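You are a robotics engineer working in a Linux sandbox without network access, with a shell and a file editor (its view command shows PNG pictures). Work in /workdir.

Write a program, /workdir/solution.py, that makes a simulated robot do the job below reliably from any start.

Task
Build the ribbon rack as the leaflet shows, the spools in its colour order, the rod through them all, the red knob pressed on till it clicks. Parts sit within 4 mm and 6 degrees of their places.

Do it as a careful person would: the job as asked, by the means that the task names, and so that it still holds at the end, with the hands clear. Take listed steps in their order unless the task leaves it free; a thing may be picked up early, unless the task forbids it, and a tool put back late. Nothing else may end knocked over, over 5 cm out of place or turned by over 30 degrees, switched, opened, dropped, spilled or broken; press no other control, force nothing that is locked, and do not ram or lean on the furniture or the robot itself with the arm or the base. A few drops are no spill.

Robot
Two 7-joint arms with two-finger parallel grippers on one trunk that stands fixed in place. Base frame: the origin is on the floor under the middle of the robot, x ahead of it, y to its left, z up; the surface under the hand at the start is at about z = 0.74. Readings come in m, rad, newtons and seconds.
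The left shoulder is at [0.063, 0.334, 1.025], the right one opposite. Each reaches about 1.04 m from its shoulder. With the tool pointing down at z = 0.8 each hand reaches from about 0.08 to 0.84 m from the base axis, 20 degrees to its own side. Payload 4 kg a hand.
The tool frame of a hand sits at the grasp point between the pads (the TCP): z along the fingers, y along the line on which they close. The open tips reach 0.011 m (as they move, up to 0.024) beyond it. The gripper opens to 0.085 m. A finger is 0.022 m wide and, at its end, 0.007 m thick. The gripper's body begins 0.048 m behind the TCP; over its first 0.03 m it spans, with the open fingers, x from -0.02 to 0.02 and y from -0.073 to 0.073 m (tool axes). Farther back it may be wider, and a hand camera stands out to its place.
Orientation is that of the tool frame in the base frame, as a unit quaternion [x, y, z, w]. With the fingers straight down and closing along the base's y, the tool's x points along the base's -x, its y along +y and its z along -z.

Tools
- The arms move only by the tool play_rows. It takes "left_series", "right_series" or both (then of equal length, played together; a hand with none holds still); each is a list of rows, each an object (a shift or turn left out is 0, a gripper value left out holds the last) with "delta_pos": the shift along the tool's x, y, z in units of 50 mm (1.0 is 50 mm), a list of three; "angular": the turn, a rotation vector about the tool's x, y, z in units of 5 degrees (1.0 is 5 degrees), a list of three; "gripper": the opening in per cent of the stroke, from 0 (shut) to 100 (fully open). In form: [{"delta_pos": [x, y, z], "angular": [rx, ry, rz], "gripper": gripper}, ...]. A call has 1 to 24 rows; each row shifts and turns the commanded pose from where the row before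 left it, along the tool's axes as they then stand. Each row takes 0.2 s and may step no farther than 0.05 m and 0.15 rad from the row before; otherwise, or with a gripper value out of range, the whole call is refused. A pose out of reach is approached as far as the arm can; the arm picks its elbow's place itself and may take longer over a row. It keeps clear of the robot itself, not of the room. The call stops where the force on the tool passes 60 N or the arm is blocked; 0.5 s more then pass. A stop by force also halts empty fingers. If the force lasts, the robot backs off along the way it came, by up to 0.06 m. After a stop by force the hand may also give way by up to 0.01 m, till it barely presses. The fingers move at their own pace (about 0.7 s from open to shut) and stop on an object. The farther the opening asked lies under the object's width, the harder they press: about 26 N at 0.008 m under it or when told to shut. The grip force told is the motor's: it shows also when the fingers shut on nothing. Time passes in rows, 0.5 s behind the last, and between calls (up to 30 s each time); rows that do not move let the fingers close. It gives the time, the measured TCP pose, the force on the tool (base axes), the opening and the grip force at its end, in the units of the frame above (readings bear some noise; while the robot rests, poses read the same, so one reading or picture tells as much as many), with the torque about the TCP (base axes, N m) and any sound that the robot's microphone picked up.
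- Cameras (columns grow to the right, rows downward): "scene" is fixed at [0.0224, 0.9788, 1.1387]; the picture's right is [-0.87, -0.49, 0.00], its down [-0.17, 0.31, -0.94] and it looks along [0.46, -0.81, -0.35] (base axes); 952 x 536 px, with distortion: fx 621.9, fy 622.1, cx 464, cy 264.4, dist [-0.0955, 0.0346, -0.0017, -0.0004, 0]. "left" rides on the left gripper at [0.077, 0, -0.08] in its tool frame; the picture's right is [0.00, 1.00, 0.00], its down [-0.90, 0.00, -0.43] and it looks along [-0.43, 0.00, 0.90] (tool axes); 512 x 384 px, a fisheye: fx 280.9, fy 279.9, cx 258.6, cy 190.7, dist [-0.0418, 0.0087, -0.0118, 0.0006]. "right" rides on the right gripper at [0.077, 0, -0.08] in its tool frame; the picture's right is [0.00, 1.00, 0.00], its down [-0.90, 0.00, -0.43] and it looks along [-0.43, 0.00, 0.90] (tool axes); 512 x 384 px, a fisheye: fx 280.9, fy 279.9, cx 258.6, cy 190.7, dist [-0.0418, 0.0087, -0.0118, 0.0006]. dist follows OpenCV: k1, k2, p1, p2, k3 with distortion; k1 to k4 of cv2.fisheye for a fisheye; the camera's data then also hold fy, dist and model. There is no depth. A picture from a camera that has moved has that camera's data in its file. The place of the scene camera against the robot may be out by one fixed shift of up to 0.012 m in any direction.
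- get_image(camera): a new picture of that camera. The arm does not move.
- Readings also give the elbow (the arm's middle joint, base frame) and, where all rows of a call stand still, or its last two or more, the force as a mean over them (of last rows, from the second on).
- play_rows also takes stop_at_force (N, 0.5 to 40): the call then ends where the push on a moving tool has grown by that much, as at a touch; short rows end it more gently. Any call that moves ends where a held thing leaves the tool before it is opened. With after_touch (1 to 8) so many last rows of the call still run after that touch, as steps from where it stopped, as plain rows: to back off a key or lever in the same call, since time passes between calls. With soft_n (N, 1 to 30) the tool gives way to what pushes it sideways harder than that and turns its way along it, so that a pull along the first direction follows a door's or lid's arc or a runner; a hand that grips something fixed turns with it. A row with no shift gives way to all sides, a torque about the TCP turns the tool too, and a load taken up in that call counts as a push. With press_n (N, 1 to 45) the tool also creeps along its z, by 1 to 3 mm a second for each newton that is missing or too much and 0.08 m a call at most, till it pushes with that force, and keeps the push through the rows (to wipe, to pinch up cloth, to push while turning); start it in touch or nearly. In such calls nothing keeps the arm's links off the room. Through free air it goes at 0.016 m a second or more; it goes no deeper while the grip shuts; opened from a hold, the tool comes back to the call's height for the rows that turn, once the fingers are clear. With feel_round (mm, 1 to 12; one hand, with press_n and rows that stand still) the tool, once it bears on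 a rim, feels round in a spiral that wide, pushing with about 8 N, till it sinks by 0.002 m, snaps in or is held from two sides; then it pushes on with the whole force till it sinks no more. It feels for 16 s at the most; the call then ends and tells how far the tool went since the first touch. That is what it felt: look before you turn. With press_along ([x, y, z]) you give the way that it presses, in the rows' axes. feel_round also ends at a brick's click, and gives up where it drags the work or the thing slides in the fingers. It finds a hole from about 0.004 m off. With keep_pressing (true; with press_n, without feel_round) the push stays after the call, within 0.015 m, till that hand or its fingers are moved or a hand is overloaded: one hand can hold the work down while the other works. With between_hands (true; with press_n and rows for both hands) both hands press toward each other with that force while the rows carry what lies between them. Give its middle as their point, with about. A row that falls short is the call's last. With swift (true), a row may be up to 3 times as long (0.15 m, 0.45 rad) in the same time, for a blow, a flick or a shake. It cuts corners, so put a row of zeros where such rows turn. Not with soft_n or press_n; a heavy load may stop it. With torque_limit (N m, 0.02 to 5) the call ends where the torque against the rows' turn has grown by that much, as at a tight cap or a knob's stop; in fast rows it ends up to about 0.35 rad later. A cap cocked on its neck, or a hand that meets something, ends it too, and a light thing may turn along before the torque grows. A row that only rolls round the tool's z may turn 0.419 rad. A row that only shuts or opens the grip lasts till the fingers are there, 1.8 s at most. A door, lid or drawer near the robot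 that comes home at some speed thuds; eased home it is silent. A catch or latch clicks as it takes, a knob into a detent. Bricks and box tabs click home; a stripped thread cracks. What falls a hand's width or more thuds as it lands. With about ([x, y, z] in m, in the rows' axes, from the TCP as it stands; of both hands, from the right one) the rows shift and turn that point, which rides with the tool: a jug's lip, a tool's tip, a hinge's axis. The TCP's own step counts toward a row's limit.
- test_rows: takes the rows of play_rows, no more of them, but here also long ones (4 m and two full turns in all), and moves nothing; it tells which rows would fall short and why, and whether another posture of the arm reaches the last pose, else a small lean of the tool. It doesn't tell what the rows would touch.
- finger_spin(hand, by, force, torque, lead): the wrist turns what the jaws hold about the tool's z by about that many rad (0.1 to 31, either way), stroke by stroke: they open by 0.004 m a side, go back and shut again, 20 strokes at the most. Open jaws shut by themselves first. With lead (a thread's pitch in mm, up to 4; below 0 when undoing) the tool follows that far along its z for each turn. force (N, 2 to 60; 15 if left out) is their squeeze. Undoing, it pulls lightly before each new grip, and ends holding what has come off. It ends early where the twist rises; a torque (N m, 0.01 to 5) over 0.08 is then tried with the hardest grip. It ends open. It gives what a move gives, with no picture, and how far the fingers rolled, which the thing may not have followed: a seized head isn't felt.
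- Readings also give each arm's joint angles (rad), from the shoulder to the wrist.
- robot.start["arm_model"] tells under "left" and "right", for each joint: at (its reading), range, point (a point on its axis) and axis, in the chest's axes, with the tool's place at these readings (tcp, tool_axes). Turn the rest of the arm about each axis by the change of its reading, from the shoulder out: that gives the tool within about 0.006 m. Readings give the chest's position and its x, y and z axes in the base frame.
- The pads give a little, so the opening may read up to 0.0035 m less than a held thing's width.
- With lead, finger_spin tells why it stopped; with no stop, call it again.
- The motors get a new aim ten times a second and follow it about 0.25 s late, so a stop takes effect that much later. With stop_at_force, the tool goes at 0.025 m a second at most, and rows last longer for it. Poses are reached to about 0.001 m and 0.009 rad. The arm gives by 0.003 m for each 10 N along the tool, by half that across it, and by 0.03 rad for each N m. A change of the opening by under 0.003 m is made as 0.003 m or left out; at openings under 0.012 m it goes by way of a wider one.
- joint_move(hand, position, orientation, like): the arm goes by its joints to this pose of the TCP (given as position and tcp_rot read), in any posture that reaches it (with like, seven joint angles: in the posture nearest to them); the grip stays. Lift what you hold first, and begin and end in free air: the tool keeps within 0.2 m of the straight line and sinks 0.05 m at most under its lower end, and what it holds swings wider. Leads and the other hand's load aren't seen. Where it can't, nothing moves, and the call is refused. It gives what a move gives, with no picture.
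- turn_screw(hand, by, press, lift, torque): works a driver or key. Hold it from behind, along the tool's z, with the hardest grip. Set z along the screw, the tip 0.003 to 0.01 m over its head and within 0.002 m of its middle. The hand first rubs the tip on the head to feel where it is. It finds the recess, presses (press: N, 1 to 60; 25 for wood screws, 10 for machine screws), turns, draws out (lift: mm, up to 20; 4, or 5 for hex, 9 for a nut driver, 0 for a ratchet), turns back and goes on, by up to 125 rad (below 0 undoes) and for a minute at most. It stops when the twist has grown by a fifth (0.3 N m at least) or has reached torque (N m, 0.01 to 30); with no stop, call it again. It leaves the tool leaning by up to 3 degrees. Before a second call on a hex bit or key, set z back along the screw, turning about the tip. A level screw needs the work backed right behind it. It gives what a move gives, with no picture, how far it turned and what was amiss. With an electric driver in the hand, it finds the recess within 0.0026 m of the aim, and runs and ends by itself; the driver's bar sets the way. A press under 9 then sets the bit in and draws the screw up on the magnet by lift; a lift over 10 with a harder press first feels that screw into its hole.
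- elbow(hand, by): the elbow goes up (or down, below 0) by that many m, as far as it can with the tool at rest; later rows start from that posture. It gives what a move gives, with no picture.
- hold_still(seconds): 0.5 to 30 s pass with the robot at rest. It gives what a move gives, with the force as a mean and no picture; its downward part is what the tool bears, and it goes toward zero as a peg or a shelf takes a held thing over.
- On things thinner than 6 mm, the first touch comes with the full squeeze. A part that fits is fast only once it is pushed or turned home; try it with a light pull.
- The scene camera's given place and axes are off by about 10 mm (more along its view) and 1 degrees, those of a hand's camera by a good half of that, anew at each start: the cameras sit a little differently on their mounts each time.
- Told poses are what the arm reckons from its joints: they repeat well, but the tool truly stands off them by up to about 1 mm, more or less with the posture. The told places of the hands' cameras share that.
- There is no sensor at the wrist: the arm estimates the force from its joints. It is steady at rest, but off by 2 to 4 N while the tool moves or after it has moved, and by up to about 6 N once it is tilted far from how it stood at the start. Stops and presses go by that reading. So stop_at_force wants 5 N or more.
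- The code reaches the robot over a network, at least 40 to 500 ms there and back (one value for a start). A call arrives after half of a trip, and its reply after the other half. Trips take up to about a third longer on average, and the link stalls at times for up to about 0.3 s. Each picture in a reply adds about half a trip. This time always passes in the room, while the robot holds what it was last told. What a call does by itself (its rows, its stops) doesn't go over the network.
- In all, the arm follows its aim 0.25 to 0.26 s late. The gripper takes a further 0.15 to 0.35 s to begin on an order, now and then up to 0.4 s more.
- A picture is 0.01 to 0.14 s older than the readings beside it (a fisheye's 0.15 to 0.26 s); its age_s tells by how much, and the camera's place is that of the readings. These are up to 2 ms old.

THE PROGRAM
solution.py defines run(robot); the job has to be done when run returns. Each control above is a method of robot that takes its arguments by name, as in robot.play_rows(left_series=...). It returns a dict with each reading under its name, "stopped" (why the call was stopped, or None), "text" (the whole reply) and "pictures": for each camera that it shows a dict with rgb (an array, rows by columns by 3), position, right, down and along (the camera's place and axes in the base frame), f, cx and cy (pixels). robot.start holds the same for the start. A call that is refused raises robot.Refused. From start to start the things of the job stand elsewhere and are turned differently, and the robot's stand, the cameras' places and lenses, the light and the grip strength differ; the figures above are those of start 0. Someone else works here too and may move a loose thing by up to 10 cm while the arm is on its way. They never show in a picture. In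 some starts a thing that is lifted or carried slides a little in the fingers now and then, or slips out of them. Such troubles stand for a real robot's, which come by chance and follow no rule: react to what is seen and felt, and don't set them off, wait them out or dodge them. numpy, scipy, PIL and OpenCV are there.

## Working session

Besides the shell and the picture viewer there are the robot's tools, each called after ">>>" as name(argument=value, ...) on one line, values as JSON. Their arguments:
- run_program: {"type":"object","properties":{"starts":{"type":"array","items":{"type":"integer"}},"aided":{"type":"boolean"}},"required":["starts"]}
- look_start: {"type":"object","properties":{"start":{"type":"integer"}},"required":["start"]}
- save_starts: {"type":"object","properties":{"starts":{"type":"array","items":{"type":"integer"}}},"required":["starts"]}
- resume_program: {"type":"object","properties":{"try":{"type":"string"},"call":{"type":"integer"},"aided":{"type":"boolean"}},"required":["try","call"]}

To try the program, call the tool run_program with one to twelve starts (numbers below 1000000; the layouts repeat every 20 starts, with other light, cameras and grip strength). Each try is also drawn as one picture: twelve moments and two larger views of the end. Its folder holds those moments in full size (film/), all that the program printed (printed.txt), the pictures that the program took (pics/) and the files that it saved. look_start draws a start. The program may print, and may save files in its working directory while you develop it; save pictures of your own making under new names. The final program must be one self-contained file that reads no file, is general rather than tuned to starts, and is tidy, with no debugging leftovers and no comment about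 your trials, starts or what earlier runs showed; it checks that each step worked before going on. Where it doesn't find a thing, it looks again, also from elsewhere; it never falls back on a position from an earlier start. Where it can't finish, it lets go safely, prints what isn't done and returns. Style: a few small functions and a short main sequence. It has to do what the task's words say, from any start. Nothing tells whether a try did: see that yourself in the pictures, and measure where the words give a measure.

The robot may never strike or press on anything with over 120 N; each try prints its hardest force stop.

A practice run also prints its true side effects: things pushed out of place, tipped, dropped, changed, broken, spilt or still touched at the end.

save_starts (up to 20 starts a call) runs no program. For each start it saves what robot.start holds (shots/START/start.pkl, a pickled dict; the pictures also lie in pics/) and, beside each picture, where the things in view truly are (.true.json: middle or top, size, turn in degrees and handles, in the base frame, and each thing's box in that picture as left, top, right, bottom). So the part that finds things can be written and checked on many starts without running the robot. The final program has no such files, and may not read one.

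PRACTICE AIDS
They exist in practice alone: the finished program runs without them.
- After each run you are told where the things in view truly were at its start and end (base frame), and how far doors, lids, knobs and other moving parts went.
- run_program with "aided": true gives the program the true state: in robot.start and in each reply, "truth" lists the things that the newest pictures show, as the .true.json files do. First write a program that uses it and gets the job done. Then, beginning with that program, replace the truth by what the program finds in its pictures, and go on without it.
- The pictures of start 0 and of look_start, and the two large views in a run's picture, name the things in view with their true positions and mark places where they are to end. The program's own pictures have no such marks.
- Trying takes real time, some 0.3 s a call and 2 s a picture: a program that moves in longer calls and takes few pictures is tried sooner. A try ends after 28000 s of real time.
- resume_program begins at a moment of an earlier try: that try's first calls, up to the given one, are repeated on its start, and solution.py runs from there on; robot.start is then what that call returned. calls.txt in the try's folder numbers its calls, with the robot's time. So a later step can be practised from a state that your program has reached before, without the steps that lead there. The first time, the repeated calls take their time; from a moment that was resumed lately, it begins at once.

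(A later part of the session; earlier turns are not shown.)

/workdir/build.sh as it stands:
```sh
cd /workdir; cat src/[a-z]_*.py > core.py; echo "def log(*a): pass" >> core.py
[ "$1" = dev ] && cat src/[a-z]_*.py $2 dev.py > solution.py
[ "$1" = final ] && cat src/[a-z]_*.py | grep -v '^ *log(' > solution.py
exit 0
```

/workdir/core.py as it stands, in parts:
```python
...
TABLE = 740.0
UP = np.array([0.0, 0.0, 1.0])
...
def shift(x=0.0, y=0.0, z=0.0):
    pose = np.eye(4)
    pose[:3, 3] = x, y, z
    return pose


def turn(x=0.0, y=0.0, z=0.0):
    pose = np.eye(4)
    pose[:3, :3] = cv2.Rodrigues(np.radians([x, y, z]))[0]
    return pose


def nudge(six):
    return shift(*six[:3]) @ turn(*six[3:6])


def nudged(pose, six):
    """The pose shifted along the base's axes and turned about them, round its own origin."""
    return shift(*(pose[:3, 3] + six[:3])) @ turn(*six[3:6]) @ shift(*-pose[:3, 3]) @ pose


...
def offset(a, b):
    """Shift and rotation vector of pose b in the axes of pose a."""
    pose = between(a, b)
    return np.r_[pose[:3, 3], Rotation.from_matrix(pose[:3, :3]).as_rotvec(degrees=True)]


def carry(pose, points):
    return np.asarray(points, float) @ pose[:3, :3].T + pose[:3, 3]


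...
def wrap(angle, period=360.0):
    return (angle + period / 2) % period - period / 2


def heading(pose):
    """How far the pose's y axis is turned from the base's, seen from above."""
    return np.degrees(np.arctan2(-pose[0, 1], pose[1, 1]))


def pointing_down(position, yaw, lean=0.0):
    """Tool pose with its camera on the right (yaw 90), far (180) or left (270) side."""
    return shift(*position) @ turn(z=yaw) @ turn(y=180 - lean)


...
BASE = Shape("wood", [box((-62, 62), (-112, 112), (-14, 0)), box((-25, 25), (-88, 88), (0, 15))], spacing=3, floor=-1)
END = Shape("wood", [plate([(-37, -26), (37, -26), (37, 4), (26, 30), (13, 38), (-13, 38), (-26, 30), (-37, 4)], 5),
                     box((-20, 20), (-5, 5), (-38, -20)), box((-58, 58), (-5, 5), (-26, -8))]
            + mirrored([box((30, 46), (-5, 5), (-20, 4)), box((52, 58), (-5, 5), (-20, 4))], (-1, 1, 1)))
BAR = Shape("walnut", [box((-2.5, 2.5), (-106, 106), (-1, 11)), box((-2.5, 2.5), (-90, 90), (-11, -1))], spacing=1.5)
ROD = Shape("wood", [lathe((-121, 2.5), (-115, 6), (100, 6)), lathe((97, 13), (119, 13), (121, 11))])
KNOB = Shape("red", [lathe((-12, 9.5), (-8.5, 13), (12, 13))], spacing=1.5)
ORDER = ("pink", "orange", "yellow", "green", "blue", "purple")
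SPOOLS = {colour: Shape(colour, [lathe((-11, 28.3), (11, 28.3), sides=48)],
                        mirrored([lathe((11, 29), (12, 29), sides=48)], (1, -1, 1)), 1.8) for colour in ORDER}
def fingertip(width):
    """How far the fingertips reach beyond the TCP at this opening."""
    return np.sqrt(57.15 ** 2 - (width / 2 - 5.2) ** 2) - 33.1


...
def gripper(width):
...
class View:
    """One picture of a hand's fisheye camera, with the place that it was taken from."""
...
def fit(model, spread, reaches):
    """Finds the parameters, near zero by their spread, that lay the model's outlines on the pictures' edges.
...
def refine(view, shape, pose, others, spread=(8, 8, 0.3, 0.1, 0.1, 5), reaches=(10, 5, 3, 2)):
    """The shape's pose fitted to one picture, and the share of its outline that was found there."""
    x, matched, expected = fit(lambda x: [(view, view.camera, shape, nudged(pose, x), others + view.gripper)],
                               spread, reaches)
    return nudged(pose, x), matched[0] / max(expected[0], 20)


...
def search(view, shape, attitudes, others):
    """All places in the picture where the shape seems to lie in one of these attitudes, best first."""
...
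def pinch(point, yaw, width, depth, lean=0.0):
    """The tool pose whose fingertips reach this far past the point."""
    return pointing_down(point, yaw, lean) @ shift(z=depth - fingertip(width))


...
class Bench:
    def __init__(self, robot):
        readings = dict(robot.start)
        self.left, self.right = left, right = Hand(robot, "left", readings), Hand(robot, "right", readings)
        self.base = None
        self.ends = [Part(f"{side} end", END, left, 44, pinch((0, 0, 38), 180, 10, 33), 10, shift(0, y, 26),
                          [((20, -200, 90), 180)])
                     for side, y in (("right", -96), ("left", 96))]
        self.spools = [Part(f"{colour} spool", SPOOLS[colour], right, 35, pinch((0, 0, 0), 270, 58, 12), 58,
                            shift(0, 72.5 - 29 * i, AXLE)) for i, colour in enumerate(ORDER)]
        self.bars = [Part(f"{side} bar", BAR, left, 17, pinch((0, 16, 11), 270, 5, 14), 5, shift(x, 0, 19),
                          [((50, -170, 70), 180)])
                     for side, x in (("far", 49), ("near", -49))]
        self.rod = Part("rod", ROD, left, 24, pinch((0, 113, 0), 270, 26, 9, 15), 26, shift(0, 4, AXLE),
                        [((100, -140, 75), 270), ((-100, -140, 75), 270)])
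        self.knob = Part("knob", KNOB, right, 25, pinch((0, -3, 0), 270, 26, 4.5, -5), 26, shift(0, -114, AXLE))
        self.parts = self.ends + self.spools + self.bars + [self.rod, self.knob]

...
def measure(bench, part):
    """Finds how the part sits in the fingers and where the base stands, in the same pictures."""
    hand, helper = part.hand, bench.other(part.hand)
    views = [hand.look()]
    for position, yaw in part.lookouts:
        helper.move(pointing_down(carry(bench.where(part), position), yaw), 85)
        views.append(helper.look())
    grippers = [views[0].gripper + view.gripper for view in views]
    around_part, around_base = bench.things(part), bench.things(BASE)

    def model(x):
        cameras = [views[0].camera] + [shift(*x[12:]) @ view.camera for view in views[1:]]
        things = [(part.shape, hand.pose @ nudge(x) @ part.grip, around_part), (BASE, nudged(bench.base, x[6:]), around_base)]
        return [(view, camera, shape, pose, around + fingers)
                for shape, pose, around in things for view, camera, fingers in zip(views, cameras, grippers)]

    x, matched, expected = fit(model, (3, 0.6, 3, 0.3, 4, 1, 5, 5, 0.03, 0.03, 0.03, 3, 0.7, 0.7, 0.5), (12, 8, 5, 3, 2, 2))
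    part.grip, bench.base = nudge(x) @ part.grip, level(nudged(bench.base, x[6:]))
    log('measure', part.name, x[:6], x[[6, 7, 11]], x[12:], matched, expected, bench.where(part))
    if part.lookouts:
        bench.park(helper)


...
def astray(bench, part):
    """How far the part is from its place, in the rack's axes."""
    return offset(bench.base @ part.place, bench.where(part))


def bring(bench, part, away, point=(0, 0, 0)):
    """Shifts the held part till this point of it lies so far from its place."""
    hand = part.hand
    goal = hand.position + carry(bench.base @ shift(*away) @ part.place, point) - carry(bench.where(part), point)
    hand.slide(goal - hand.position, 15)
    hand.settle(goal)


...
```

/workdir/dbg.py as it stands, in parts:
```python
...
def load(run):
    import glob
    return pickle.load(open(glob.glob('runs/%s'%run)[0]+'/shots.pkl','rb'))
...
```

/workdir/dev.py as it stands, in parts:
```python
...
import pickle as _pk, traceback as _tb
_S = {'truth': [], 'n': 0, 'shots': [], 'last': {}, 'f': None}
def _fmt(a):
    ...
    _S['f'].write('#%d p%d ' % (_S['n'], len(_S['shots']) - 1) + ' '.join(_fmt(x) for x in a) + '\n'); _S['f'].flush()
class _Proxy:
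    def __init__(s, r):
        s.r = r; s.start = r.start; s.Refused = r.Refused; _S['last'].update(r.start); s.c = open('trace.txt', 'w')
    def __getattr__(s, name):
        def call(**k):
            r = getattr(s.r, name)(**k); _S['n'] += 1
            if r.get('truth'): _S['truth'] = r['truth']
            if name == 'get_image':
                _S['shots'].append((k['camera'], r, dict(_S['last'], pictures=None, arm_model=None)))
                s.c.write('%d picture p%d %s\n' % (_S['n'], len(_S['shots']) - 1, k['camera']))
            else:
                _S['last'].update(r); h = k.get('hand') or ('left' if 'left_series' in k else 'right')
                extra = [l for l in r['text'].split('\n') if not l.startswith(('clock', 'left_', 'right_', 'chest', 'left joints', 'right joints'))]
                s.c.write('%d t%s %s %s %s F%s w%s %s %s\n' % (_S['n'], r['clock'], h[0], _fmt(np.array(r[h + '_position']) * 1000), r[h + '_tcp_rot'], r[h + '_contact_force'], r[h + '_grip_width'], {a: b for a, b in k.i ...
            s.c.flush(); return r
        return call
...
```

```bash
cd /workdir
cat > src/d_hand.py <<'EOF'


# ---------------------------------------------------------------- moving

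class Trouble(Exception):
    """A step did not turn out as it should."""


class Hand:
    """One arm with its gripper and camera."""

    def __init__(self, robot, side, readings):
        self.robot, self.side, self.readings = robot, side, readings
        self.sign = 1 if side == "left" else -1
        self.correction = np.eye(4)
        self.aim = self.pose
        self.load = None

    @property
    def pose(self):
        pose = shift(*1000 * np.asarray(self.readings[self.side + "_position"]))
        pose[:3, :3] = Rotation.from_quat(self.readings[self.side + "_tcp_rot"]).as_matrix()
        return pose

    @property
    def position(self):
        return self.pose[:3, 3]

    @property
    def width(self):
        return 1000 * self.readings[self.side + "_grip_width"]

    @property
    def force(self):
        return np.asarray(self.readings[self.side + "_contact_force"])

    def look(self):
        picture = self.robot.get_image(camera=self.side)["pictures"][self.side]
        return View(picture, self.correction, self.pose, self.width)

    def play(self, poses, opening=None, **options):
        """Goes through the poses, one to a row. Returns whether a touch that was asked for stopped it."""
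        for first in range(0, len(poses), 24):
            rows = []
            for pose in poses[first:first + 24]:
                step, self.aim = offset(self.aim, pose).round(5), pose
                rows.append({"delta_pos": (step[:3] / 50).tolist(), "angular": (step[3:] / 5).tolist()})
            if opening is not None:
                rows[0]["gripper"] = float(np.clip(opening / 0.85, 0, 100))
            self.readings.update(self.robot.play_rows(**{self.side + "_series": rows}, **options))
            stop = self.readings["stopped"]
            if stop or "press_n" in options:
                self.aim = shift(*self.position - self.aim[:3, 3]) @ self.aim if options else self.pose
            if self.load and self.width < self.load.width - 3:
                self.load = None
                raise Trouble("it slipped out of the fingers")
            if stop and not options:
                raise Trouble(stop)
            if stop:
                return True
        return False

    def grip(self, opening):
        self.load = None
        self.play([self.aim], opening)

    def slide(self, by, pace=30.0, **options):
        """Shifts the tool without turning it, which keeps its orientation exactly."""
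        count = max(1, int(np.ceil(np.linalg.norm(by) / pace)))
        return self.play([shift(*np.asarray(by) * (i + 1) / count) @ self.aim for i in range(count)], **options)

    def feel(self, by, force=7.0):
        """Shifts the tool slowly till it touches something."""
        return self.slide(by, 2.5 if np.linalg.norm(by) < 40 else 5.0, stop_at_force=force)

    def rise(self, height):
        if self.position[2] < height - 3:
            self.slide((height - self.position[2]) * UP, 20)

    def settle(self, position, within=0.3):
        for _ in range(6):
            miss = position - self.position
            if np.linalg.norm(miss) < within:
                return
            self.slide(miss * (1 if np.linalg.norm(miss) > 1 else 0.7), 15)
            self.confirm(self.aim)

    def confirm(self, target):
        miss = offset(target, self.pose)
        if np.linalg.norm(miss[:3]) > 4 or np.linalg.norm(miss[3:]) > 2:
            self.aim = self.pose
            raise Trouble(f"the {self.side} hand did not get where it should")

    def move(self, target, opening=None, spin=None):
        """Goes straight to a pose. The wrist turns by way of yaw 180, clear of its stops."""
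        start = self.aim = shift(*self.position - self.aim[:3, 3]) @ self.aim
        spin = heading(target) % 360 - heading(start) % 360 if spin is None else spin
        rest = offset(nudged(start, [0, 0, 0, 0, 0, spin]), target)[3:]
        way = target[:3, 3] - start[:3, 3]
        count = int(max(np.linalg.norm(way) / (25 if self.load else 40), (abs(spin) + np.linalg.norm(rest)) / 8)) + 1
        self.play([nudged(start, np.r_[way, 0, 0, spin] * k) @ turn(*rest * k)
                   for k in np.arange(1, count + 1) / count], opening)
        self.confirm(target)

    def align(self, target, within):
        """Goes to a pose, and comes at it anew till it is turned right to within these angles about x, y and z."""
        self.move(target)
        for slack in np.linspace(1, 2, 12):
            miss = offset(target, self.pose)
            if np.all(abs(target[:3, :3] @ miss[3:]) < slack * np.asarray(within)):
                return
            self.aim = target @ nudge(0.3 * miss)
            self.play([target @ turn(z=1.5), target])

    def unwind(self, position):
        """Turns the wrist to the middle of its range."""
        way = self.sign * np.sign(self.readings[self.side + "_joint angles"][6])
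        spin = wrap(180 - heading(self.aim) - 90 * way) + 90 * way
        self.move(pointing_down(position, 180), 85, spin)
EOF
cat > src/e_task.py <<'EOF'


# ---------------------------------------------------------------- the work

DECK, AXLE = TABLE + 14, 29.5


class Part:
    def __init__(self, name, shape, hand, stored, grasp, width, place):
        self.name, self.shape, self.hand, self.stored = name, shape, hand, stored
        self.grasp, self.width, self.place = grasp, width, place
        self.pose = self.grip = None
        self.done = False


def pinch(point, yaw, width, depth, lean=0.0):
    """The tool pose whose fingertips reach this far past the point."""
    return pointing_down(point, yaw, lean) @ shift(z=depth - fingertip(width))


def level(pose, period=180.0):
    return shift(*pose[:3, 3]) @ turn(z=wrap(heading(pose), period))


class Bench:
    def __init__(self, robot):
        readings = dict(robot.start)
        self.left, self.right = left, right = Hand(robot, "left", readings), Hand(robot, "right", readings)
        self.base = None
        self.ends = [Part(f"{side} end", END, left, 44, pinch((0, 0, 38), 180, 10, 33), 10, shift(0, y, 26))
                     for side, y in (("right", -96), ("left", 96))]
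        self.spools = [Part(f"{colour} spool", SPOOLS[colour], right, 35, pinch((0, 0, 0), 270, 58, 12), 58,
                            shift(0, 72.5 - 29 * i, AXLE)) for i, colour in enumerate(ORDER)]
        self.bars = [Part(f"{side} bar", BAR, left, 17, pinch((0, 16, 11), 270, 5, 14), 5, shift(x, 0, 19))
                     for side, x in (("far", 49), ("near", -49))]
        self.rod = Part("rod", ROD, left, 24, pinch((0, 113, 0), 270, 26, 9, 15), 26, shift(0, 4, AXLE))
        self.knob = Part("knob", KNOB, right, 25, pinch((0, -3, 0), 270, 26, 4.5, -5), 26, shift(0, -115, AXLE))
        self.parts = self.ends + self.spools + self.bars + [self.rod, self.knob]

    def other(self, hand):
        return self.right if hand is self.left else self.left

    def where(self, part):
        if part.hand.load is part:
            return part.hand.pose @ part.grip
        return self.base @ part.place if part.done else part.pose

    def things(self, but=None):
        things = [(p.shape, self.where(p)) for p in self.parts if p is not but and p.pose is not None]
        return things + ([(BASE, self.base)] if but is not BASE and self.base is not None else [])

    def park(self, hand):
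        y = 80 if self.base is None else self.base[1, 3]
        hand.rise(TABLE + 160)
        hand.move(pointing_down((490, y + 290 * hand.sign, TABLE + 290), 180), None if hand.load else 85)


def calibrate(bench, hand):
    views = [hand.look()]
    base = level(search(views[0], BASE, [shift(z=DECK)], [])[0][2])
    base[2, 3] = DECK
    for yaw, x, y, z in ((180, 0, -110 * hand.sign, 170), (110, -20, -30, 150), (180, -60, 60, 75), (270, 40, 0, 130), (270, -60, 40, 150)):
        hand.move(pointing_down(base[:3, 3] + (x, y, z), yaw))
        views.append(hand.look())

    def model(x):
        return [(v, shift(*x[12 + 3 * i:15 + 3 * i]) @ v.told @ nudge(x), BASE, nudged(base, x[6:]), v.gripper)
                for i, v in enumerate(views)]

    x, matched, expected = fit(model, [6, 6, 6, 0.7, 0.7, 0.7, 9, 9, 0.05, 0.05, 0.05, 3] + [0.3] * 3 * len(views),
                               (25, 20, 12, 6, 3, 2, 2))
    log('calib', hand.side, x[:6], matched, expected - matched, nudged(base, x[6:]))
    bench.park(hand)
    if np.any(matched < 0.7 * expected):
        raise Trouble("the pictures of the base do not agree")
    hand.correction, bench.base = nudge(x), level(nudged(base, x[6:]))


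def survey(bench, hand):
    view = hand.look()
    for shape, parts in itertools.groupby([p for p in bench.parts if p.hand is hand and not p.done], lambda p: p.shape):
        parts = list(parts)
        for part in parts:
            part.pose = None
        found = search(view, shape, [shift(z=TABLE + parts[0].stored)], bench.things())[:len(parts)]
        found.sort(key=lambda f: f[2][1, 3] if shape is END else -f[2][0, 3])
        for part, (overlap, share, pose) in zip(parts, found):
            pose[2, 3] = TABLE + part.stored
            part.pose = level(pose, 360 if shape is ROD else 90 if shape is KNOB else 180)
            log('survey', part.name, overlap, share, part.pose)


def sight_base(bench, hand):
    view = hand.look()
    pose, share = refine(view, BASE, bench.base, bench.things(BASE), (5, 5, 0.03, 0.03, 0.03, 3), (10, 6, 3, 2, 2))
    log('base', hand.side, share, offset(bench.base, pose)[[0, 1, 5]], pose)
    if share < 0.6:
        raise Trouble("the base is not where it was")
    bench.base = level(pose)


def pick(bench, part):
    hand = part.hand
    if part.pose is None:
        raise Trouble("it was not found")
    hand.rise(TABLE + 130)
    opening = part.width + (14 if part.width > 20 else 22)
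    above = shift(z=max(60, TABLE + 125 - (part.pose @ part.grasp)[2, 3]))
    hand.move(above @ part.pose @ part.grasp, 85)
    for height in (45, 0):
        pose, share = refine(hand.look(), part.shape, part.pose, bench.things(part))
        log('pick', part.name, share, offset(part.pose, pose)[[0, 1, 5]], pose)
        if share < 0.6:
            raise Trouble("it is not where it was")
        part.pose = level(pose, 360)
        if height:
            hand.move(shift(z=height) @ part.pose @ part.grasp, opening)
    target = (part.pose @ part.grasp)[:3, 3]
    hand.settle(target + 42 * UP, 0.5)
    if hand.feel(target - hand.position):
        raise Trouble("something is in the fingers' way")
    hand.grip(0)
    log('gripped', hand.width, offset(part.pose @ part.grasp, hand.pose))
    if abs(hand.width - part.width) > 1.5:
        hand.grip(opening)
        raise Trouble("the fingers did not close on it")
    hand.load, part.grip = part, np.linalg.inv(part.grasp)
    hand.slide(20 * UP, 8)


def measure(bench, part, lookout=None):
    """Finds how the part sits in the fingers and where the base stands, in the same pictures."""
    hand, helper = part.hand, bench.other(part.hand)
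    if lookout:
        helper.move(pointing_down(carry(bench.base, lookout), 180), 85)
    views = [hand.look()] + ([helper.look()] if lookout else [])
    grippers = [view.gripper[0] for view in views]
    around_part, around_base = bench.things(part) + grippers, bench.things(BASE) + grippers

    def model(x):
        things = [(part.shape, hand.pose @ nudge(x) @ part.grip, around_part), (BASE, nudged(bench.base, x[6:]), around_base)]
        return [(view, shift(*x[12:] * i) @ view.camera, *thing) for thing in things for i, view in enumerate(views)]

    x, matched, expected = fit(model, (3, 0.6, 3, 0.3, 4, 1, 5, 5, 0.03, 0.03, 0.03, 3, 0.7, 0.7, 0.5), (12, 8, 5, 3, 2, 2))
    log('measure', part.name, x[:6], x[[6, 7, 11]], x[12:], matched, expected, hand.pose @ nudge(x) @ part.grip)
    part_share, base_share = matched.reshape(2, -1).sum(axis=1) / expected.reshape(2, -1).sum(axis=1).clip(1)
    if part_share < 0.45:
        raise Trouble("it has shifted in the fingers")
    part.grip = nudge(x) @ part.grip
    if base_share < 0.6:
        raise Trouble("the base is not where it was")
    bench.base = level(nudged(bench.base, x[6:]))


def tool_for(bench, part, away=(0, 0, 0)):
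    return bench.base @ shift(*away) @ part.place @ np.linalg.inv(part.grip)


def astray(bench, part):
    """How far the part is from its place, in the rack's axes."""
    return offset(bench.base @ part.place, bench.where(part))


def bring(bench, part, away, point=(0, 0, 0)):
    """Shifts the held part till this point of it lies so far from its place."""
    hand = part.hand
    hand.settle(hand.position + carry(bench.base @ shift(*away) @ part.place, point) - carry(bench.where(part), point))


def convey(bench, part, away):
    target = tool_for(bench, part, away)
    part.hand.rise(target[2, 3])
    part.hand.move(target)


def lower(bench, part, clear):
    hand = part.hand
    bring(bench, part, (0, 0, clear))
    stop = hand.feel(-(clear + 3) * UP)
    log('down', stop, astray(bench, part))
    if astray(bench, part)[2] > 6 and part.shape is END:
        hand.play([hand.aim] * 2, press_n=8, feel_round=3)
        log('felt round', astray(bench, part))
    if astray(bench, part)[2] > 6:
        raise Trouble("it did not go in")
    hand.grip(part.width + 7)
    part.pose = bench.base @ part.place
    hand.slide(55 * UP, 15)
    pose, share = refine(hand.look(), part.shape, part.pose, bench.things(part), (2, 2, 2, 2, 2, 2), (6, 3, 2))
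    log('placed', part.name, part.pose, share, offset(part.pose, pose))
    part.done = True


def seat_end(bench, end):
    convey(bench, end, (0, 150 - end.place[1, 3], 45))
    measure(bench, end, (-20, -50, 150))
    bench.park(bench.right)
    convey(bench, end, (0, 0, 45))
    end.hand.align(tool_for(bench, end, (0, 0, 32)), (0.4, 0.4, 0.3))
    bring(bench, end, (-22, 0, 32))
    sight_base(bench, end.hand)
    bring(bench, end, (0, 0, 32))
    lower(bench, end, 16)


def seat_spool(bench, spool):
    bench.park(bench.left)
    convey(bench, spool, (0, 0, 70))
    measure(bench, spool)
    spool.hand.align(tool_for(bench, spool, (0, 0, 70)), (1, 1, 1))
    lower(bench, spool, 25)


def seat_bar(bench, bar):
    bench.park(bench.right)
    convey(bench, bar, (0, 0, 65))
    measure(bench, bar, (bar.place[0, 3] + 30, -170, 150))
    bar.hand.align(tool_for(bench, bar, (0, 0, 40)), (0.3, 1, 0.15))
    lower(bench, bar, 26)


def thread_rod(bench, rod):
    hand = rod.hand
    convey(bench, rod, (0, 250, 20))
    measure(bench, rod, (-20, -50, 150))
    hand.align(tool_for(bench, rod, (0, 240, 0)), (0.2, 2, 0.2))
    bring(bench, rod, (0, 224, 0), (0, -121, 0))
    for y in (200, 100, 30, 0):
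        stop = hand.feel(bench.base[:3, 1] * (y - astray(bench, rod)[1]))
        log('rod', stop, astray(bench, rod), bench.where(rod))
        sight_base(bench, bench.right)
    rod.done = True


def press_knob(bench, knob):
    hand, hands = knob.hand, (bench.right, bench.left)
    convey(bench, knob, (0, -32, 45))
    hand.align(tool_for(bench, knob, (0, -32, 0)), (1, 1, 1))
    measure(bench, knob)
    hand.align(tool_for(bench, knob, (0, -30, 0)), (1, 1, 1))
    bring(bench, knob, (0, -22, 0), (0, 12, 0))
    along = bench.base[:3, 1]
    hand.feel(28 * along)
    log('knob', astray(bench, knob), bench.where(knob))
    clicked = False
    for pusher in hands * 25:
        pusher.slide(-2 * pusher.sign * along)
        squeeze = (bench.left.force - bench.right.force) @ along / 2
        if clicked or squeeze > 34:
            break
        clicked = any(sound in hand.readings["text"] for sound in ("snap", "click"))
    log('pressed', clicked, squeeze, astray(bench, knob), bench.where(knob))
    for puller in hands * 25:
        puller.slide(np.clip(squeeze / 2, 2, 6) * puller.sign * along)
        squeeze = (bench.left.force - bench.right.force) @ along / 2
        if squeeze < -5:
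            break
    log('pulled', squeeze, astray(bench, knob), bench.where(knob))
    for hand in hands:
        hand.slide(-2.5 * hand.sign * along)
    for hand in hands:
        hand.grip(40)
    knob.done = clicked


def attempt(bench, part, put):
    for _ in range(3):
        try:
            if part.hand.load is not part:
                pick(bench, part)
            return put(bench, part)
        except Trouble as trouble:
            log('TROUBLE', part.name, trouble, 'TRUTH')
            part.hand.rise(TABLE + 140)
            part.hand.look()
            if not part.hand.load:
                bench.park(part.hand)
                survey(bench, part.hand)
            log('TRUTH')
    raise Trouble(part.name)


def run(robot):
    bench = Bench(robot)
    for hand in (bench.right, bench.left):
        hand.unwind((490, 80 + 290 * hand.sign, TABLE + 320))
    for hand in (bench.right, bench.left):
        for _ in range(3):
            try:
                calibrate(bench, hand)
                break
            except Trouble as trouble:
                log('TROUBLE', trouble, 'TRUTH')
        survey(bench, hand)
    try:
        for parts, put in ((bench.ends, seat_end), (bench.spools, seat_spool), (bench.bars, seat_bar),
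                           ([bench.rod], thread_rod), ([bench.knob], press_knob)):
            for part in parts:
                attempt(bench, part, put)
    except Trouble as trouble:
        log('GAVE UP', trouble)
    for hand in (bench.right, bench.left):
        bench.park(hand)
        hand.look()
    log('VERDICT')
EOF
python - <<'EOF'
s=open('/workdir/dev.py').read()
s=s.replace('''def log(*a):
''','''def _short(t): return '%s %s y%s t%s' % (t['name'].replace('ribbon ', '')[:11], [round(c * 1000) for c in t['centre']], t['yaw'], t['tilt'])
def _changes():
    """things that are neither where first seen nor on the rack"""
    out = []
    for t in _S['truth']:
        if not any(f['name'] == t['name'] and np.linalg.norm(np.subtract(f['centre'], t['centre'])) < 0.006 for f in _S['first']):
            if 'base' in t['name'] or not _err(t) < 3.5: out.append(_short(t))
    return '; '.join(out)
def _err(t):
    b = _S.get('base')
    if b is None: return 999
    B = shift(*np.array(b['centre'][:2]) * 1000, 754) @ turn(z=wrap(b['yaw'] + 90, 180))
    p = carry(np.linalg.inv(B), np.array(t['centre']) * 1000); n = t['name']
    G = {'rack end': [(0, 96, 26), (0, -96, 26)], 'guide bar': [(49, 0, 19), (-49, 0, 19)], 'spool rod': [(0, 4.5, 29.5)], 'red end knob': [(0, -114.5, 29.5)]}
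    G.update({c + ' ribbon spool': [(0, 72.5 - 29 * i, 29.5)] for i, c in enumerate(ORDER)})
    return min([np.linalg.norm(p - g) for g in G.get(n, [])] + [999])
def log(*a):
    a = ['|' + _changes() if isinstance(x, str) and x == 'TRUTH' else x for x in a]
    if isinstance(a[0], str) and a[0] == 'VERDICT':
        a += [_S['last']['clock'], _S['heard']] + ['%s:%.1f' % (t['name'][:3], _err(t)) for t in _S['truth'] if _err(t) < 999] + ['|' + _changes()]
''')
s=s.replace("'f': None}","'f': None, 'first': [], 'heard': []}")
s=s.replace("            if r.get('truth'): _S['truth'] = r['truth']\n","""            _note(r)
            _S['heard'] += [l[7:] + str(_S['n']) for l in r['text'].split('\\n') if l.startswith('heard')]
""")
s=s.replace("class _Proxy:","""def _note(r):
    if r.get('truth'):
        _S['truth'] = r['truth']; known = {f['name'] for f in _S['first']}
        _S['first'] += [t for t in r['truth'] if t['name'] not in known]
        _S['base'] = next((t for t in r['truth'] if 'base' in t['name']), _S.get('base'))
class _Proxy:""").replace("s.c = open('trace.txt', 'w')","s.c = open('trace.txt', 'w'); _note(r.start)")
open('/workdir/dev.py','w').write(s)
EOF
sh build.sh dev; python -c "import solution"
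```

```text
(no output)
```

>>> run_program(starts=[0,1,3,4,5,6], aided=true)

```text
start 0: the program ran to its end; ended at 37 s after 22 calls; force stops 0; side effects: none; picture: runs/010_start0/film.png
truly, at the start (base frame, m): ribbon rack base middle [0.428, 0.185, 0.754], turned -97.0 degrees; rack end middle [0.475, 0.55, 0.784], turned -86.0 degrees; guide bar middle [0.386, 0.494, 0.757], turned -86.0 degrees; rack end middle [0.482, 0.45, 0.784], turned -86.0 degrees; guide bar middle [0.343, 0.491, 0.757], turned -86.0 degrees; pink ribbon spool middle [0.362, -0.092, 0.775], turned 176.0 degrees; orange ribbon spool middle [0.466, -0.039, 0.775], turned 176.0 degrees; yellow ribbon spool middle [0.458, -0.158, 0.775], turned 176.0 degrees; green ribbon spool middle [0.366, -0.032, 0.775], turned 176.0 degrees; blue ribbon spool middle [0.354, -0.211, 0.775], turned 176.0 degrees; purple ribbon spool middle [0.462, -0.098, 0.775], turned 176.0 degrees; spool rod middle [0.295, 0.487, 0.764], turned -100.0 degrees; red end knob middle [0.299, -0.057, 0.765], turned 86.0 degrees; rack parts board middle [0.406, 0.495, 0.75], turned -86.0 degrees; white ribbon spool middle [0.358, -0.151, 0.775], turned 176.0 degrees; ribbon rack leaflet middle [0.726, 0.182, 0.873], turned -98.0 degrees
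truly, at the end (base frame, m): ribbon rack base middle [0.428, 0.185, 0.754], turned -97.0 degrees; rack end middle [0.475, 0.55, 0.784], turned -86.0 degrees; guide bar middle [0.386, 0.494, 0.757], turned -86.0 degrees; rack end middle [0.482, 0.45, 0.784], turned -86.0 degrees; guide bar middle [0.343, 0.491, 0.757], turned -86.0 degrees; pink ribbon spool middle [0.362, -0.092, 0.775], turned 176.0 degrees; orange ribbon spool middle [0.466, -0.039, 0.775], turned 176.0 degrees; yellow ribbon spool middle [0.458, -0.158, 0.775], turned 176.0 degrees; green ribbon spool middle [0.366, -0.032, 0.775], turned 176.0 degrees; blue ribbon spool middle [0.354, -0.211, 0.775], turned 176.0 degrees; purple ribbon spool middle [0.462, -0.098, 0.775], turned 176.0 degrees; spool rod middle [0.295, 0.487, 0.764], turned -100.0 degrees; red end knob middle [0.299, -0.057, 0.765], turned 86.0 degrees; white ribbon spool middle [0.358, -0.151, 0.775], turned 176.0 degrees; ribbon spool board middle [0.389, -0.123, 0.75], turned -94.0 degrees; rack parts board middle [0.406, 0.495, 0.75], turned -86.0 degrees
CRASH

start 1: the program ran to its end; ended at 511 s after 367 calls; force stops 0; side effects: rack rod is still touched; picture: runs/010_start1/film.png
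truly, at the start (base frame, m): ribbon rack base middle [0.545, 0.071, 0.754], turned -91.0 degrees; rack end middle [0.579, 0.408, 0.784], turned -96.0 degrees; guide bar middle [0.482, 0.368, 0.757], turned -96.0 degrees; rack end middle [0.569, 0.309, 0.784], turned -96.0 degrees; guide bar middle [0.438, 0.372, 0.757], turned -96.0 degrees; pink ribbon spool middle [0.445, -0.23, 0.775], turned -167.0 degrees; orange ribbon spool middle [0.53, -0.149, 0.775], turned -167.0 degrees; yellow ribbon spool middle [0.556, -0.267, 0.775], turned -167.0 degrees; green ribbon spool middle [0.432, -0.171, 0.775], turned -167.0 degrees; blue ribbon spool middle [0.472, -0.347, 0.775], turned -167.0 degrees; purple ribbon spool middle [0.543, -0.208, 0.775], turned -167.0 degrees; spool rod middle [0.391, 0.377, 0.764], turned -110.0 degrees; red end knob middle [0.375, -0.215, 0.765], turned 103.0 degrees; white ribbon spool middle [0.459, -0.288, 0.775], turned -167.0 degrees; ribbon spool board middle [0.481, -0.253, 0.75], turned -77.0 degrees; rack parts board middle [0.502, 0.366, 0.75], turned -96.0 degrees
truly, at the end (base frame, m): ribbon rack base middle [0.551, -0.044, 0.754], turned -86.0 degrees; rack end middle [0.545, 0.052, 0.78], turned -86.0 degrees; guide bar middle [0.599, -0.042, 0.773], turned -86.0 degrees; rack end middle [0.557, -0.14, 0.78], turned -86.0 degrees; guide bar middle [0.502, -0.048, 0.773], turned -86.0 degrees; pink ribbon spool middle [0.545, 0.028, 0.783], turned 5.0 degrees; orange ribbon spool middle [0.547, -0.001, 0.783], turned 4.0 degrees; yellow ribbon spool middle [0.55, -0.029, 0.783], turned -176.0 degrees; green ribbon spool middle [0.552, -0.057, 0.783], turned -176.0 degrees; blue ribbon spool middle [0.553, -0.087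, 0.783], turned 4.0 degrees; purple ribbon spool middle [0.555, -0.115, 0.783], turned 4.0 degrees; spool rod middle [0.382, 0.36, 0.986], turned 6.0 degrees; red end knob middle [0.378, -0.237, 0.765], turned 90.0 degrees; white ribbon spool middle [0.45, -0.323, 0.775], turned -176.0 degrees; rack parts board middle [0.501, 0.366, 0.75], turned -96.0 degrees; ribbon spool board middle [0.477, -0.291, 0.75], turned -86.0 degrees

start 3: the program ran to its end; ended at 44 s after 29 calls; force stops 0; side effects: rack end1 is still touched; picture: runs/010_start3/film.png
truly, at the start (base frame, m): ribbon rack base middle [0.538, 0.176, 0.754], turned -89.0 degrees; rack end middle [0.572, 0.504, 0.784], turned -90.0 degrees; guide bar middle [0.48, 0.454, 0.757], turned -90.0 degrees; rack end middle [0.572, 0.404, 0.784], turned -90.0 degrees; guide bar middle [0.436, 0.454, 0.757], turned -90.0 degrees; pink ribbon spool middle [0.452, -0.13, 0.775], turned -165.0 degrees; orange ribbon spool middle [0.533, -0.046, 0.775], turned -165.0 degrees; yellow ribbon spool middle [0.564, -0.162, 0.775], turned -165.0 degrees; green ribbon spool middle [0.436, -0.072, 0.775], turned -165.0 degrees; blue ribbon spool middle [0.483, -0.246, 0.775], turned -165.0 degrees; purple ribbon spool middle [0.549, -0.104, 0.775], turned -165.0 degrees; spool rod middle [0.388, 0.454, 0.764], turned -104.0 degrees; red end knob middle [0.381, -0.118, 0.765], turned 106.0 degrees; white ribbon spool middle [0.468, -0.188, 0.775], turned -165.0 degrees; ribbon spool board middle [0.488, -0.152, 0.75], turned -75.0 degrees; rack parts board middle [0.5, 0.454, 0.75], turned -90.0 degrees
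truly, at the end (base frame, m): ribbon rack base middle [0.538, 0.176, 0.754], turned -89.0 degrees; rack end middle [0.573, 0.501, 0.784], turned -90.0 degrees; guide bar middle [0.481, 0.452, 0.757], turned -90.0 degrees; rack end middle [0.573, 0.401, 0.804], turned -90.0 degrees; guide bar middle [0.437, 0.452, 0.757], turned -90.0 degrees; pink ribbon spool middle [0.452, -0.13, 0.775], turned -165.0 degrees; orange ribbon spool middle [0.533, -0.046, 0.775], turned -165.0 degrees; yellow ribbon spool middle [0.564, -0.162, 0.775], turned -165.0 degrees; green ribbon spool middle [0.436, -0.072, 0.775], turned -165.0 degrees; blue ribbon spool middle [0.483, -0.246, 0.775], turned -165.0 degrees; purple ribbon spool middle [0.549, -0.104, 0.775], turned -165.0 degrees; spool rod middle [0.389, 0.452, 0.764], turned -180.0 degrees; red end knob middle [0.381, -0.118, 0.765], turned 106.0 degrees; rack parts board middle [0.501, 0.452, 0.75], turned -90.0 degrees; ribbon rack leaflet middle [0.818, 0.191, 0.873], turned -80.0 degrees; ribbon spool board middle [0.488, -0.152, 0.75], turned -75.0 degrees
CRASH

start 4: the program ran to its end; ended at 505 s after 360 calls; force stops 0; side effects: rack rod is still touched; picture: runs/010_start4/film.png
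truly, at the start (base frame, m): ribbon rack base middle [0.477, 0.062, 0.754], turned -87.0 degrees; rack end middle [0.504, 0.431, 0.784], turned -79.0 degrees; guide bar middle [0.423, 0.364, 0.757], turned -79.0 degrees; rack end middle [0.523, 0.333, 0.784], turned -79.0 degrees; guide bar middle [0.38, 0.355, 0.757], turned -79.0 degrees; pink ribbon spool middle [0.404, -0.203, 0.775], turned -174.0 degrees; orange ribbon spool middle [0.497, -0.132, 0.775], turned -174.0 degrees; yellow ribbon spool middle [0.511, -0.251, 0.775], turned -174.0 degrees; green ribbon spool middle [0.398, -0.143, 0.775], turned -174.0 degrees; blue ribbon spool middle [0.418, -0.322, 0.775], turned -174.0 degrees; purple ribbon spool middle [0.504, -0.192, 0.775], turned -174.0 degrees; spool rod middle [0.333, 0.346, 0.764], turned -93.0 degrees; red end knob middle [0.336, -0.181, 0.765], turned 97.0 degrees; white ribbon spool middle [0.411, -0.263, 0.775], turned -174.0 degrees; ribbon spool board middle [0.437, -0.23, 0.75], turned -84.0 degrees; rack parts board middle [0.443, 0.368, 0.75], turned -79.0 degrees
truly, at the end (base frame, m): ribbon rack base middle [0.483, -0.053, 0.754], turned -87.0 degrees; rack end middle [0.478, 0.042, 0.78], turned -87.0 degrees; guide bar middle [0.531, -0.052, 0.773], turned -87.0 degrees; rack end middle [0.487, -0.149, 0.78], turned -87.0 degrees; guide bar middle [0.434, -0.056, 0.773], turned -87.0 degrees; pink ribbon spool middle [0.48, 0.019, 0.783], turned -177.0 degrees; orange ribbon spool middle [0.481, -0.01, 0.783], turned -177.0 degrees; yellow ribbon spool middle [0.482, -0.039, 0.783], turned -177.0 degrees; green ribbon spool middle [0.483, -0.067, 0.783], turned -177.0 degrees; blue ribbon spool middle [0.486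, -0.096, 0.783], turned -177.0 degrees; purple ribbon spool middle [0.487, -0.125, 0.783], turned -177.0 degrees; spool rod middle [0.383, 0.35, 0.987], turned -2.0 degrees; red end knob middle [0.335, -0.242, 0.765], turned 93.0 degrees; white ribbon spool middle [0.405, -0.329, 0.775], turned -177.0 degrees; rack parts board middle [0.442, 0.368, 0.75], turned -79.0 degrees; ribbon spool board middle [0.433, -0.298, 0.75], turned -87.0 degrees

start 5: the program ran to its end; ended at 478 s after 358 calls; force stops 0; side effects: rack rod is still touched; picture: runs/010_start5/film.png
truly, at the start (base frame, m): ribbon rack base middle [0.496, 0.069, 0.754], turned -94.0 degrees; rack end middle [0.526, 0.428, 0.784], turned -90.0 degrees; guide bar middle [0.434, 0.377, 0.757], turned -90.0 degrees; rack end middle [0.527, 0.328, 0.784], turned -90.0 degrees; guide bar middle [0.39, 0.377, 0.757], turned -90.0 degrees; pink ribbon spool middle [0.414, -0.208, 0.775], turned -163.0 degrees; orange ribbon spool middle [0.492, -0.121, 0.775], turned -163.0 degrees; yellow ribbon spool middle [0.527, -0.236, 0.775], turned -163.0 degrees; green ribbon spool middle [0.396, -0.151, 0.775], turned -163.0 degrees; blue ribbon spool middle [0.45, -0.323, 0.775], turned -163.0 degrees; purple ribbon spool middle [0.51, -0.178, 0.775], turned -163.0 degrees; spool rod middle [0.342, 0.377, 0.764], turned -104.0 degrees; red end knob middle [0.342, -0.199, 0.765], turned 108.0 degrees; white ribbon spool middle [0.432, -0.265, 0.775], turned -163.0 degrees; ribbon spool board middle [0.451, -0.228, 0.75], turned -73.0 degrees; rack parts board middle [0.454, 0.377, 0.75], turned -90.0 degrees
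truly, at the end (base frame, m): ribbon rack base middle [0.502, -0.024, 0.754], turned -86.0 degrees; rack end middle [0.283, 0.359, 0.955], turned -180.0 degrees; guide bar middle [0.548, -0.021, 0.769], turned -84.0 degrees; rack end middle [0.509, -0.12, 0.78], turned -86.0 degrees; guide bar middle [0.454, -0.028, 0.769], turned -86.0 degrees; pink ribbon spool middle [0.497, 0.044, 0.794], turned 99.0 degrees; orange ribbon spool middle [0.5, 0.017, 0.784], turned 129.0 degrees; yellow ribbon spool middle [0.502, -0.009, 0.783], turned 174.0 degrees; green ribbon spool middle [0.503, -0.038, 0.783], turned 4.0 degrees; blue ribbon spool middle [0.505, -0.067, 0.783], turned -176.0 degrees; purple ribbon spool middle [0.506, -0.095, 0.783], turned 4.0 degrees; spool rod middle [0.381, 0.359, 0.986], turned 4.0 degrees; red end knob middle [0.347, -0.227, 0.765], turned 102.0 degrees; white ribbon spool middle [0.423, -0.309, 0.775], turned -173.0 degrees; rack parts board middle [0.454, 0.377, 0.75], turned -90.0 degrees; ribbon spool board middle [0.449, -0.276, 0.75], turned -83.0 degrees

start 6: the program ran to its end; ended at 66 s after 40 calls; force stops 0; side effects: rack end1 is still touched; picture: runs/010_start6/film.png
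truly, at the start (base frame, m): ribbon rack base middle [0.546, 0.075, 0.754], turned -99.0 degrees; rack end middle [0.567, 0.421, 0.784], turned -88.0 degrees; guide bar middle [0.477, 0.368, 0.757], turned -88.0 degrees; rack end middle [0.571, 0.321, 0.784], turned -88.0 degrees; guide bar middle [0.433, 0.367, 0.757], turned -88.0 degrees; pink ribbon spool middle [0.461, -0.19, 0.775], turned 166.0 degrees; orange ribbon spool middle [0.572, -0.156, 0.775], turned 166.0 degrees; yellow ribbon spool middle [0.543, -0.272, 0.775], turned 166.0 degrees; green ribbon spool middle [0.475, -0.132, 0.775], turned 166.0 degrees; blue ribbon spool middle [0.432, -0.306, 0.775], turned 166.0 degrees; purple ribbon spool middle [0.558, -0.214, 0.775], turned 166.0 degrees; spool rod middle [0.385, 0.365, 0.764], turned -102.0 degrees; red end knob middle [0.404, -0.145, 0.765], turned 77.0 degrees; white ribbon spool middle [0.446, -0.248, 0.775], turned 166.0 degrees; ribbon spool board middle [0.482, -0.226, 0.75], turned -104.0 degrees; ribbon rack leaflet middle [0.8, 0.061, 0.873], turned -85.0 degrees
truly, at the end (base frame, m): ribbon rack base middle [0.546, 0.075, 0.754], turned -99.0 degrees; rack end middle [0.568, 0.418, 0.784], turned -89.0 degrees; guide bar middle [0.477, 0.366, 0.757], turned -88.0 degrees; rack end middle [0.571, 0.317, 0.803], turned -88.0 degrees; guide bar middle [0.433, 0.364, 0.757], turned -89.0 degrees; pink ribbon spool middle [0.461, -0.19, 0.775], turned 166.0 degrees; orange ribbon spool middle [0.572, -0.156, 0.775], turned 166.0 degrees; yellow ribbon spool middle [0.543, -0.272, 0.775], turned 166.0 degrees; green ribbon spool middle [0.475, -0.132, 0.775], turned 166.0 degrees; blue ribbon spool middle [0.432, -0.306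, 0.775], turned 166.0 degrees; purple ribbon spool middle [0.558, -0.214, 0.775], turned 166.0 degrees; spool rod middle [0.385, 0.363, 0.764], turned -178.0 degrees; red end knob middle [0.404, -0.145, 0.765], turned 77.0 degrees; rack parts board middle [0.497, 0.366, 0.75], turned -89.0 degrees; ribbon rack leaflet middle [0.8, 0.061, 0.873], turned -85.0 degrees; ribbon spool board middle [0.482, -0.226, 0.75], turned -104.0 degrees
CRASH
```

```bash
cd /workdir; cat > st.sh <<'EOF'
for d in runs/$1*; do echo "== $d"; grep -a -e TROUBLE -e 'GAVE UP' -e VERDICT -e Error -e 'felt round' -e ' |' $2 $d/log.txt | cut -c1-${W:-260}; done
EOF
sh st.sh 01
```

```text
== runs/010_start0
#4 p0 TROUBLE the right hand did not get where it should |
#6 p1 TROUBLE the right hand did not get where it should |
#8 p2 TROUBLE the right hand did not get where it should |
#11 p4 TROUBLE the left hand did not get where it should |
#13 p5 TROUBLE the left hand did not get where it should |
#15 p6 TROUBLE the left hand did not get where it should |
#17 p7 TROUBLE right end the left hand did not get where it should |
#21 p8 GAVE UP the left hand did not get where it should
== runs/010_start1
#348 p65 TROUBLE rod the base is not where it was |rack base [551, -44, 754] y-86.0 t0; spool rod [547, 175, 782] y121.0 t92; red end kno [378, -237, 765] y84.0 t90; spool board [477, -291, 750] y-86.0 t0
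#350 p66 |rack base [551, -44, 754] y-86.0 t0; spool rod [547, 175, 862] y119.0 t92; red end kno [378, -237, 765] y90.0 t90; spool board [477, -291, 750] y-86.0 t0
#354 p68 TROUBLE rod the base is not where it was |rack base [551, -44, 754] y-86.0 t0; spool rod [548, 326, 800] y120.0 t92; red end kno [378, -237, 765] y90.0 t90; spool board [477, -291, 750] y-86.0 t0
#356 p69 |rack base [551, -44, 754] y-86.0 t0; spool rod [548, 326, 862] y119.0 t92; red end kno [378, -237, 765] y90.0 t90; spool board [477, -291, 750] y-86.0 t0
#360 p71 TROUBLE rod the base is not where it was |rack base [551, -44, 754] y-86.0 t0; spool rod [548, 325, 800] y120.0 t92; red end kno [378, -237, 765] y90.0 t90; spool board [477, -291, 750] y-86.0 t0
#362 p72 |rack base [551, -44, 754] y-86.0 t0; spool rod [549, 325, 863] y119.0 t92; red end kno [378, -237, 765] y90.0 t90; spool board [477, -291, 750] y-86.0 t0
#362 p72 GAVE UP rod
#367 p74 VERDICT 510.30 [] rac:0.7 gui:1.7 rac:0.7 gui:0.6 pin:1.1 ora:1.2 yel:0.7 gre:1.5 blu:1.2 pur:1.8 spo:479.0 red:198.3 |rack base [551, -44, 754] y-86.0 t0; spool rod [381, 360, 986] y6.0 t105; red end kno [378, -237, 765] y90.0 t90; white spool [450, 
== runs/010_start3
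#4 p0 TROUBLE the right hand did not get where it should |
#6 p1 TROUBLE the right hand did not get where it should |
#8 p2 TROUBLE the right hand did not get where it should |
#11 p4 TROUBLE the left hand did not get where it should |
#13 p5 TROUBLE the left hand did not get where it should |
#15 p6 TROUBLE the left hand did not get where it should |
#17 p7 TROUBLE right end stopped in row 6 (right hand): the arm was blocked (hand on the other arm); the commanded pose is now the measured one |
#20 p9 |
ValueError: matmul: Input operand 0 does not have enough dimensions (has 0, gufunc core with signature (n?,k),(k,m?)->(n?,m?) requires 1)
== runs/010_start4
#341 p65 TROUBLE rod the base is not where it was |rack base [483, -53, 754] y-87.0 t0; spool rod [471, 166, 782] y69.0 t91; red end kno [335, -242, 765] y94.0 t90; spool board [433, -298, 750] y-87.0 t0
#343 p66 |rack base [483, -53, 754] y-87.0 t0; spool rod [471, 165, 863] y69.0 t91; red end kno [335, -242, 765] y93.0 t90; spool board [433, -298, 750] y-87.0 t0
#347 p68 TROUBLE rod the base is not where it was |rack base [483, -53, 754] y-87.0 t0; spool rod [463, 315, 801] y69.0 t91; red end kno [335, -242, 765] y93.0 t90; spool board [433, -298, 750] y-87.0 t0
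#349 p69 |rack base [483, -53, 754] y-87.0 t0; spool rod [463, 316, 864] y69.0 t91; red end kno [335, -242, 765] y93.0 t90; spool board [433, -298, 750] y-87.0 t0
#353 p71 TROUBLE rod the base is not where it was |rack base [483, -53, 754] y-87.0 t0; spool rod [463, 315, 801] y68.0 t91; red end kno [335, -242, 765] y93.0 t90; spool board [433, -298, 750] y-87.0 t0
#355 p72 |rack base [483, -53, 754] y-87.0 t0; spool rod [463, 316, 862] y78.0 t92; red end kno [335, -242, 765] y93.0 t90; spool board [433, -298, 750] y-87.0 t0
#355 p72 GAVE UP rod
#360 p74 VERDICT 504.80 [] rac:0.9 gui:1.8 rac:1.0 gui:0.4 pin:1.0 ora:0.7 yel:0.7 gre:1.0 blu:1.0 pur:0.7 spo:458.4 red:172.1 |rack base [483, -53, 754] y-87.0 t0; spool rod [383, 350, 987] y-2.0 t105; red end kno [335, -242, 765] y93.0 t90; white spool [405,
== runs/010_start5
#339 p65 TROUBLE rod the base is not where it was |rack base [502, -24, 754] y-86.0 t0; spool rod [503, 172, 783] y-178.0 t90; red end kno [347, -227, 765] y102.0 t90; spool board [449, -276, 750] y-83.0 t0
#341 p66 |rack base [502, -24, 754] y-86.0 t0; rack end [497, 71, 855] y-91.0 t3; guide bar [552, -29, 809] y-86.0 t21; guide bar [454, -28, 769] y-86.0 t3; pink spool [497, 44, 794] y99.0 t106; spool rod [504, 172, 862] y111.0 t91; red end kno [347, -227, 765
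#345 p68 TROUBLE rod the base is not where it was |rack base [502, -24, 754] y-86.0 t0; rack end [504, 222, 794] y-93.0 t6; guide bar [548, -21, 769] y-84.0 t3; guide bar [454, -28, 769] y-86.0 t3; pink spool [497, 44, 794] y99.0 t106; spool rod [510, 324, 801
#347 p69 |rack base [502, -24, 754] y-86.0 t0; rack end [504, 221, 857] y-94.0 t6; guide bar [548, -21, 769] y-84.0 t3; guide bar [454, -28, 769] y-86.0 t3; pink spool [497, 44, 794] y99.0 t106; spool rod [510, 323, 864] y117.0 t91; red end kno [347, -227, 765
#351 p71 TROUBLE rod it has shifted in the fingers |rack base [502, -24, 754] y-86.0 t0; rack end [507, 222, 807] y-93.0 t8; guide bar [548, -21, 769] y-84.0 t3; guide bar [454, -28, 769] y-86.0 t3; pink spool [497, 44, 794] y99.0 t106; spool rod [511, 324, 80
#353 p72 |rack base [502, -24, 754] y-86.0 t0; rack end [507, 223, 871] y-93.0 t8; guide bar [548, -21, 769] y-84.0 t3; guide bar [454, -28, 769] y-86.0 t3; pink spool [497, 44, 794] y99.0 t106; spool rod [511, 325, 872] y-109.0 t87; red end kno [347, -227, 76
#353 p72 GAVE UP rod
#358 p74 VERDICT 477.10 [] rac:397.7 gui:4.9 rac:0.4 gui:4.1 pin:11.4 ora:2.7 yel:1.2 gre:0.7 blu:0.6 pur:1.8 spo:445.9 red:186.5 |rack base [502, -24, 754] y-86.0 t0; rack end [283, 359, 955] y-180.0 t19; guide bar [548, -21, 769] y-84.0 t3; guide bar [454, -
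== runs/010_start6
#4 p0 TROUBLE the right hand did not get where it should |
#6 p1 TROUBLE the right hand did not get where it should |
#8 p2 TROUBLE the right hand did not get where it should |
#11 p4 TROUBLE the left hand did not get where it should |
#23 p10 TROUBLE the pictures of the base do not agree |
#25 p11 TROUBLE the left hand did not get where it should |
#27 p12 TROUBLE right end stopped in row 4 (left hand): the arm was blocked; the commanded pose is now the measured one |
#31 p14 |
ValueError: matmul: Input operand 0 does not have enough dimensions (has 0, gufunc core with signature (n?,k),(k,m?)->(n?,m?) requires 1)
```

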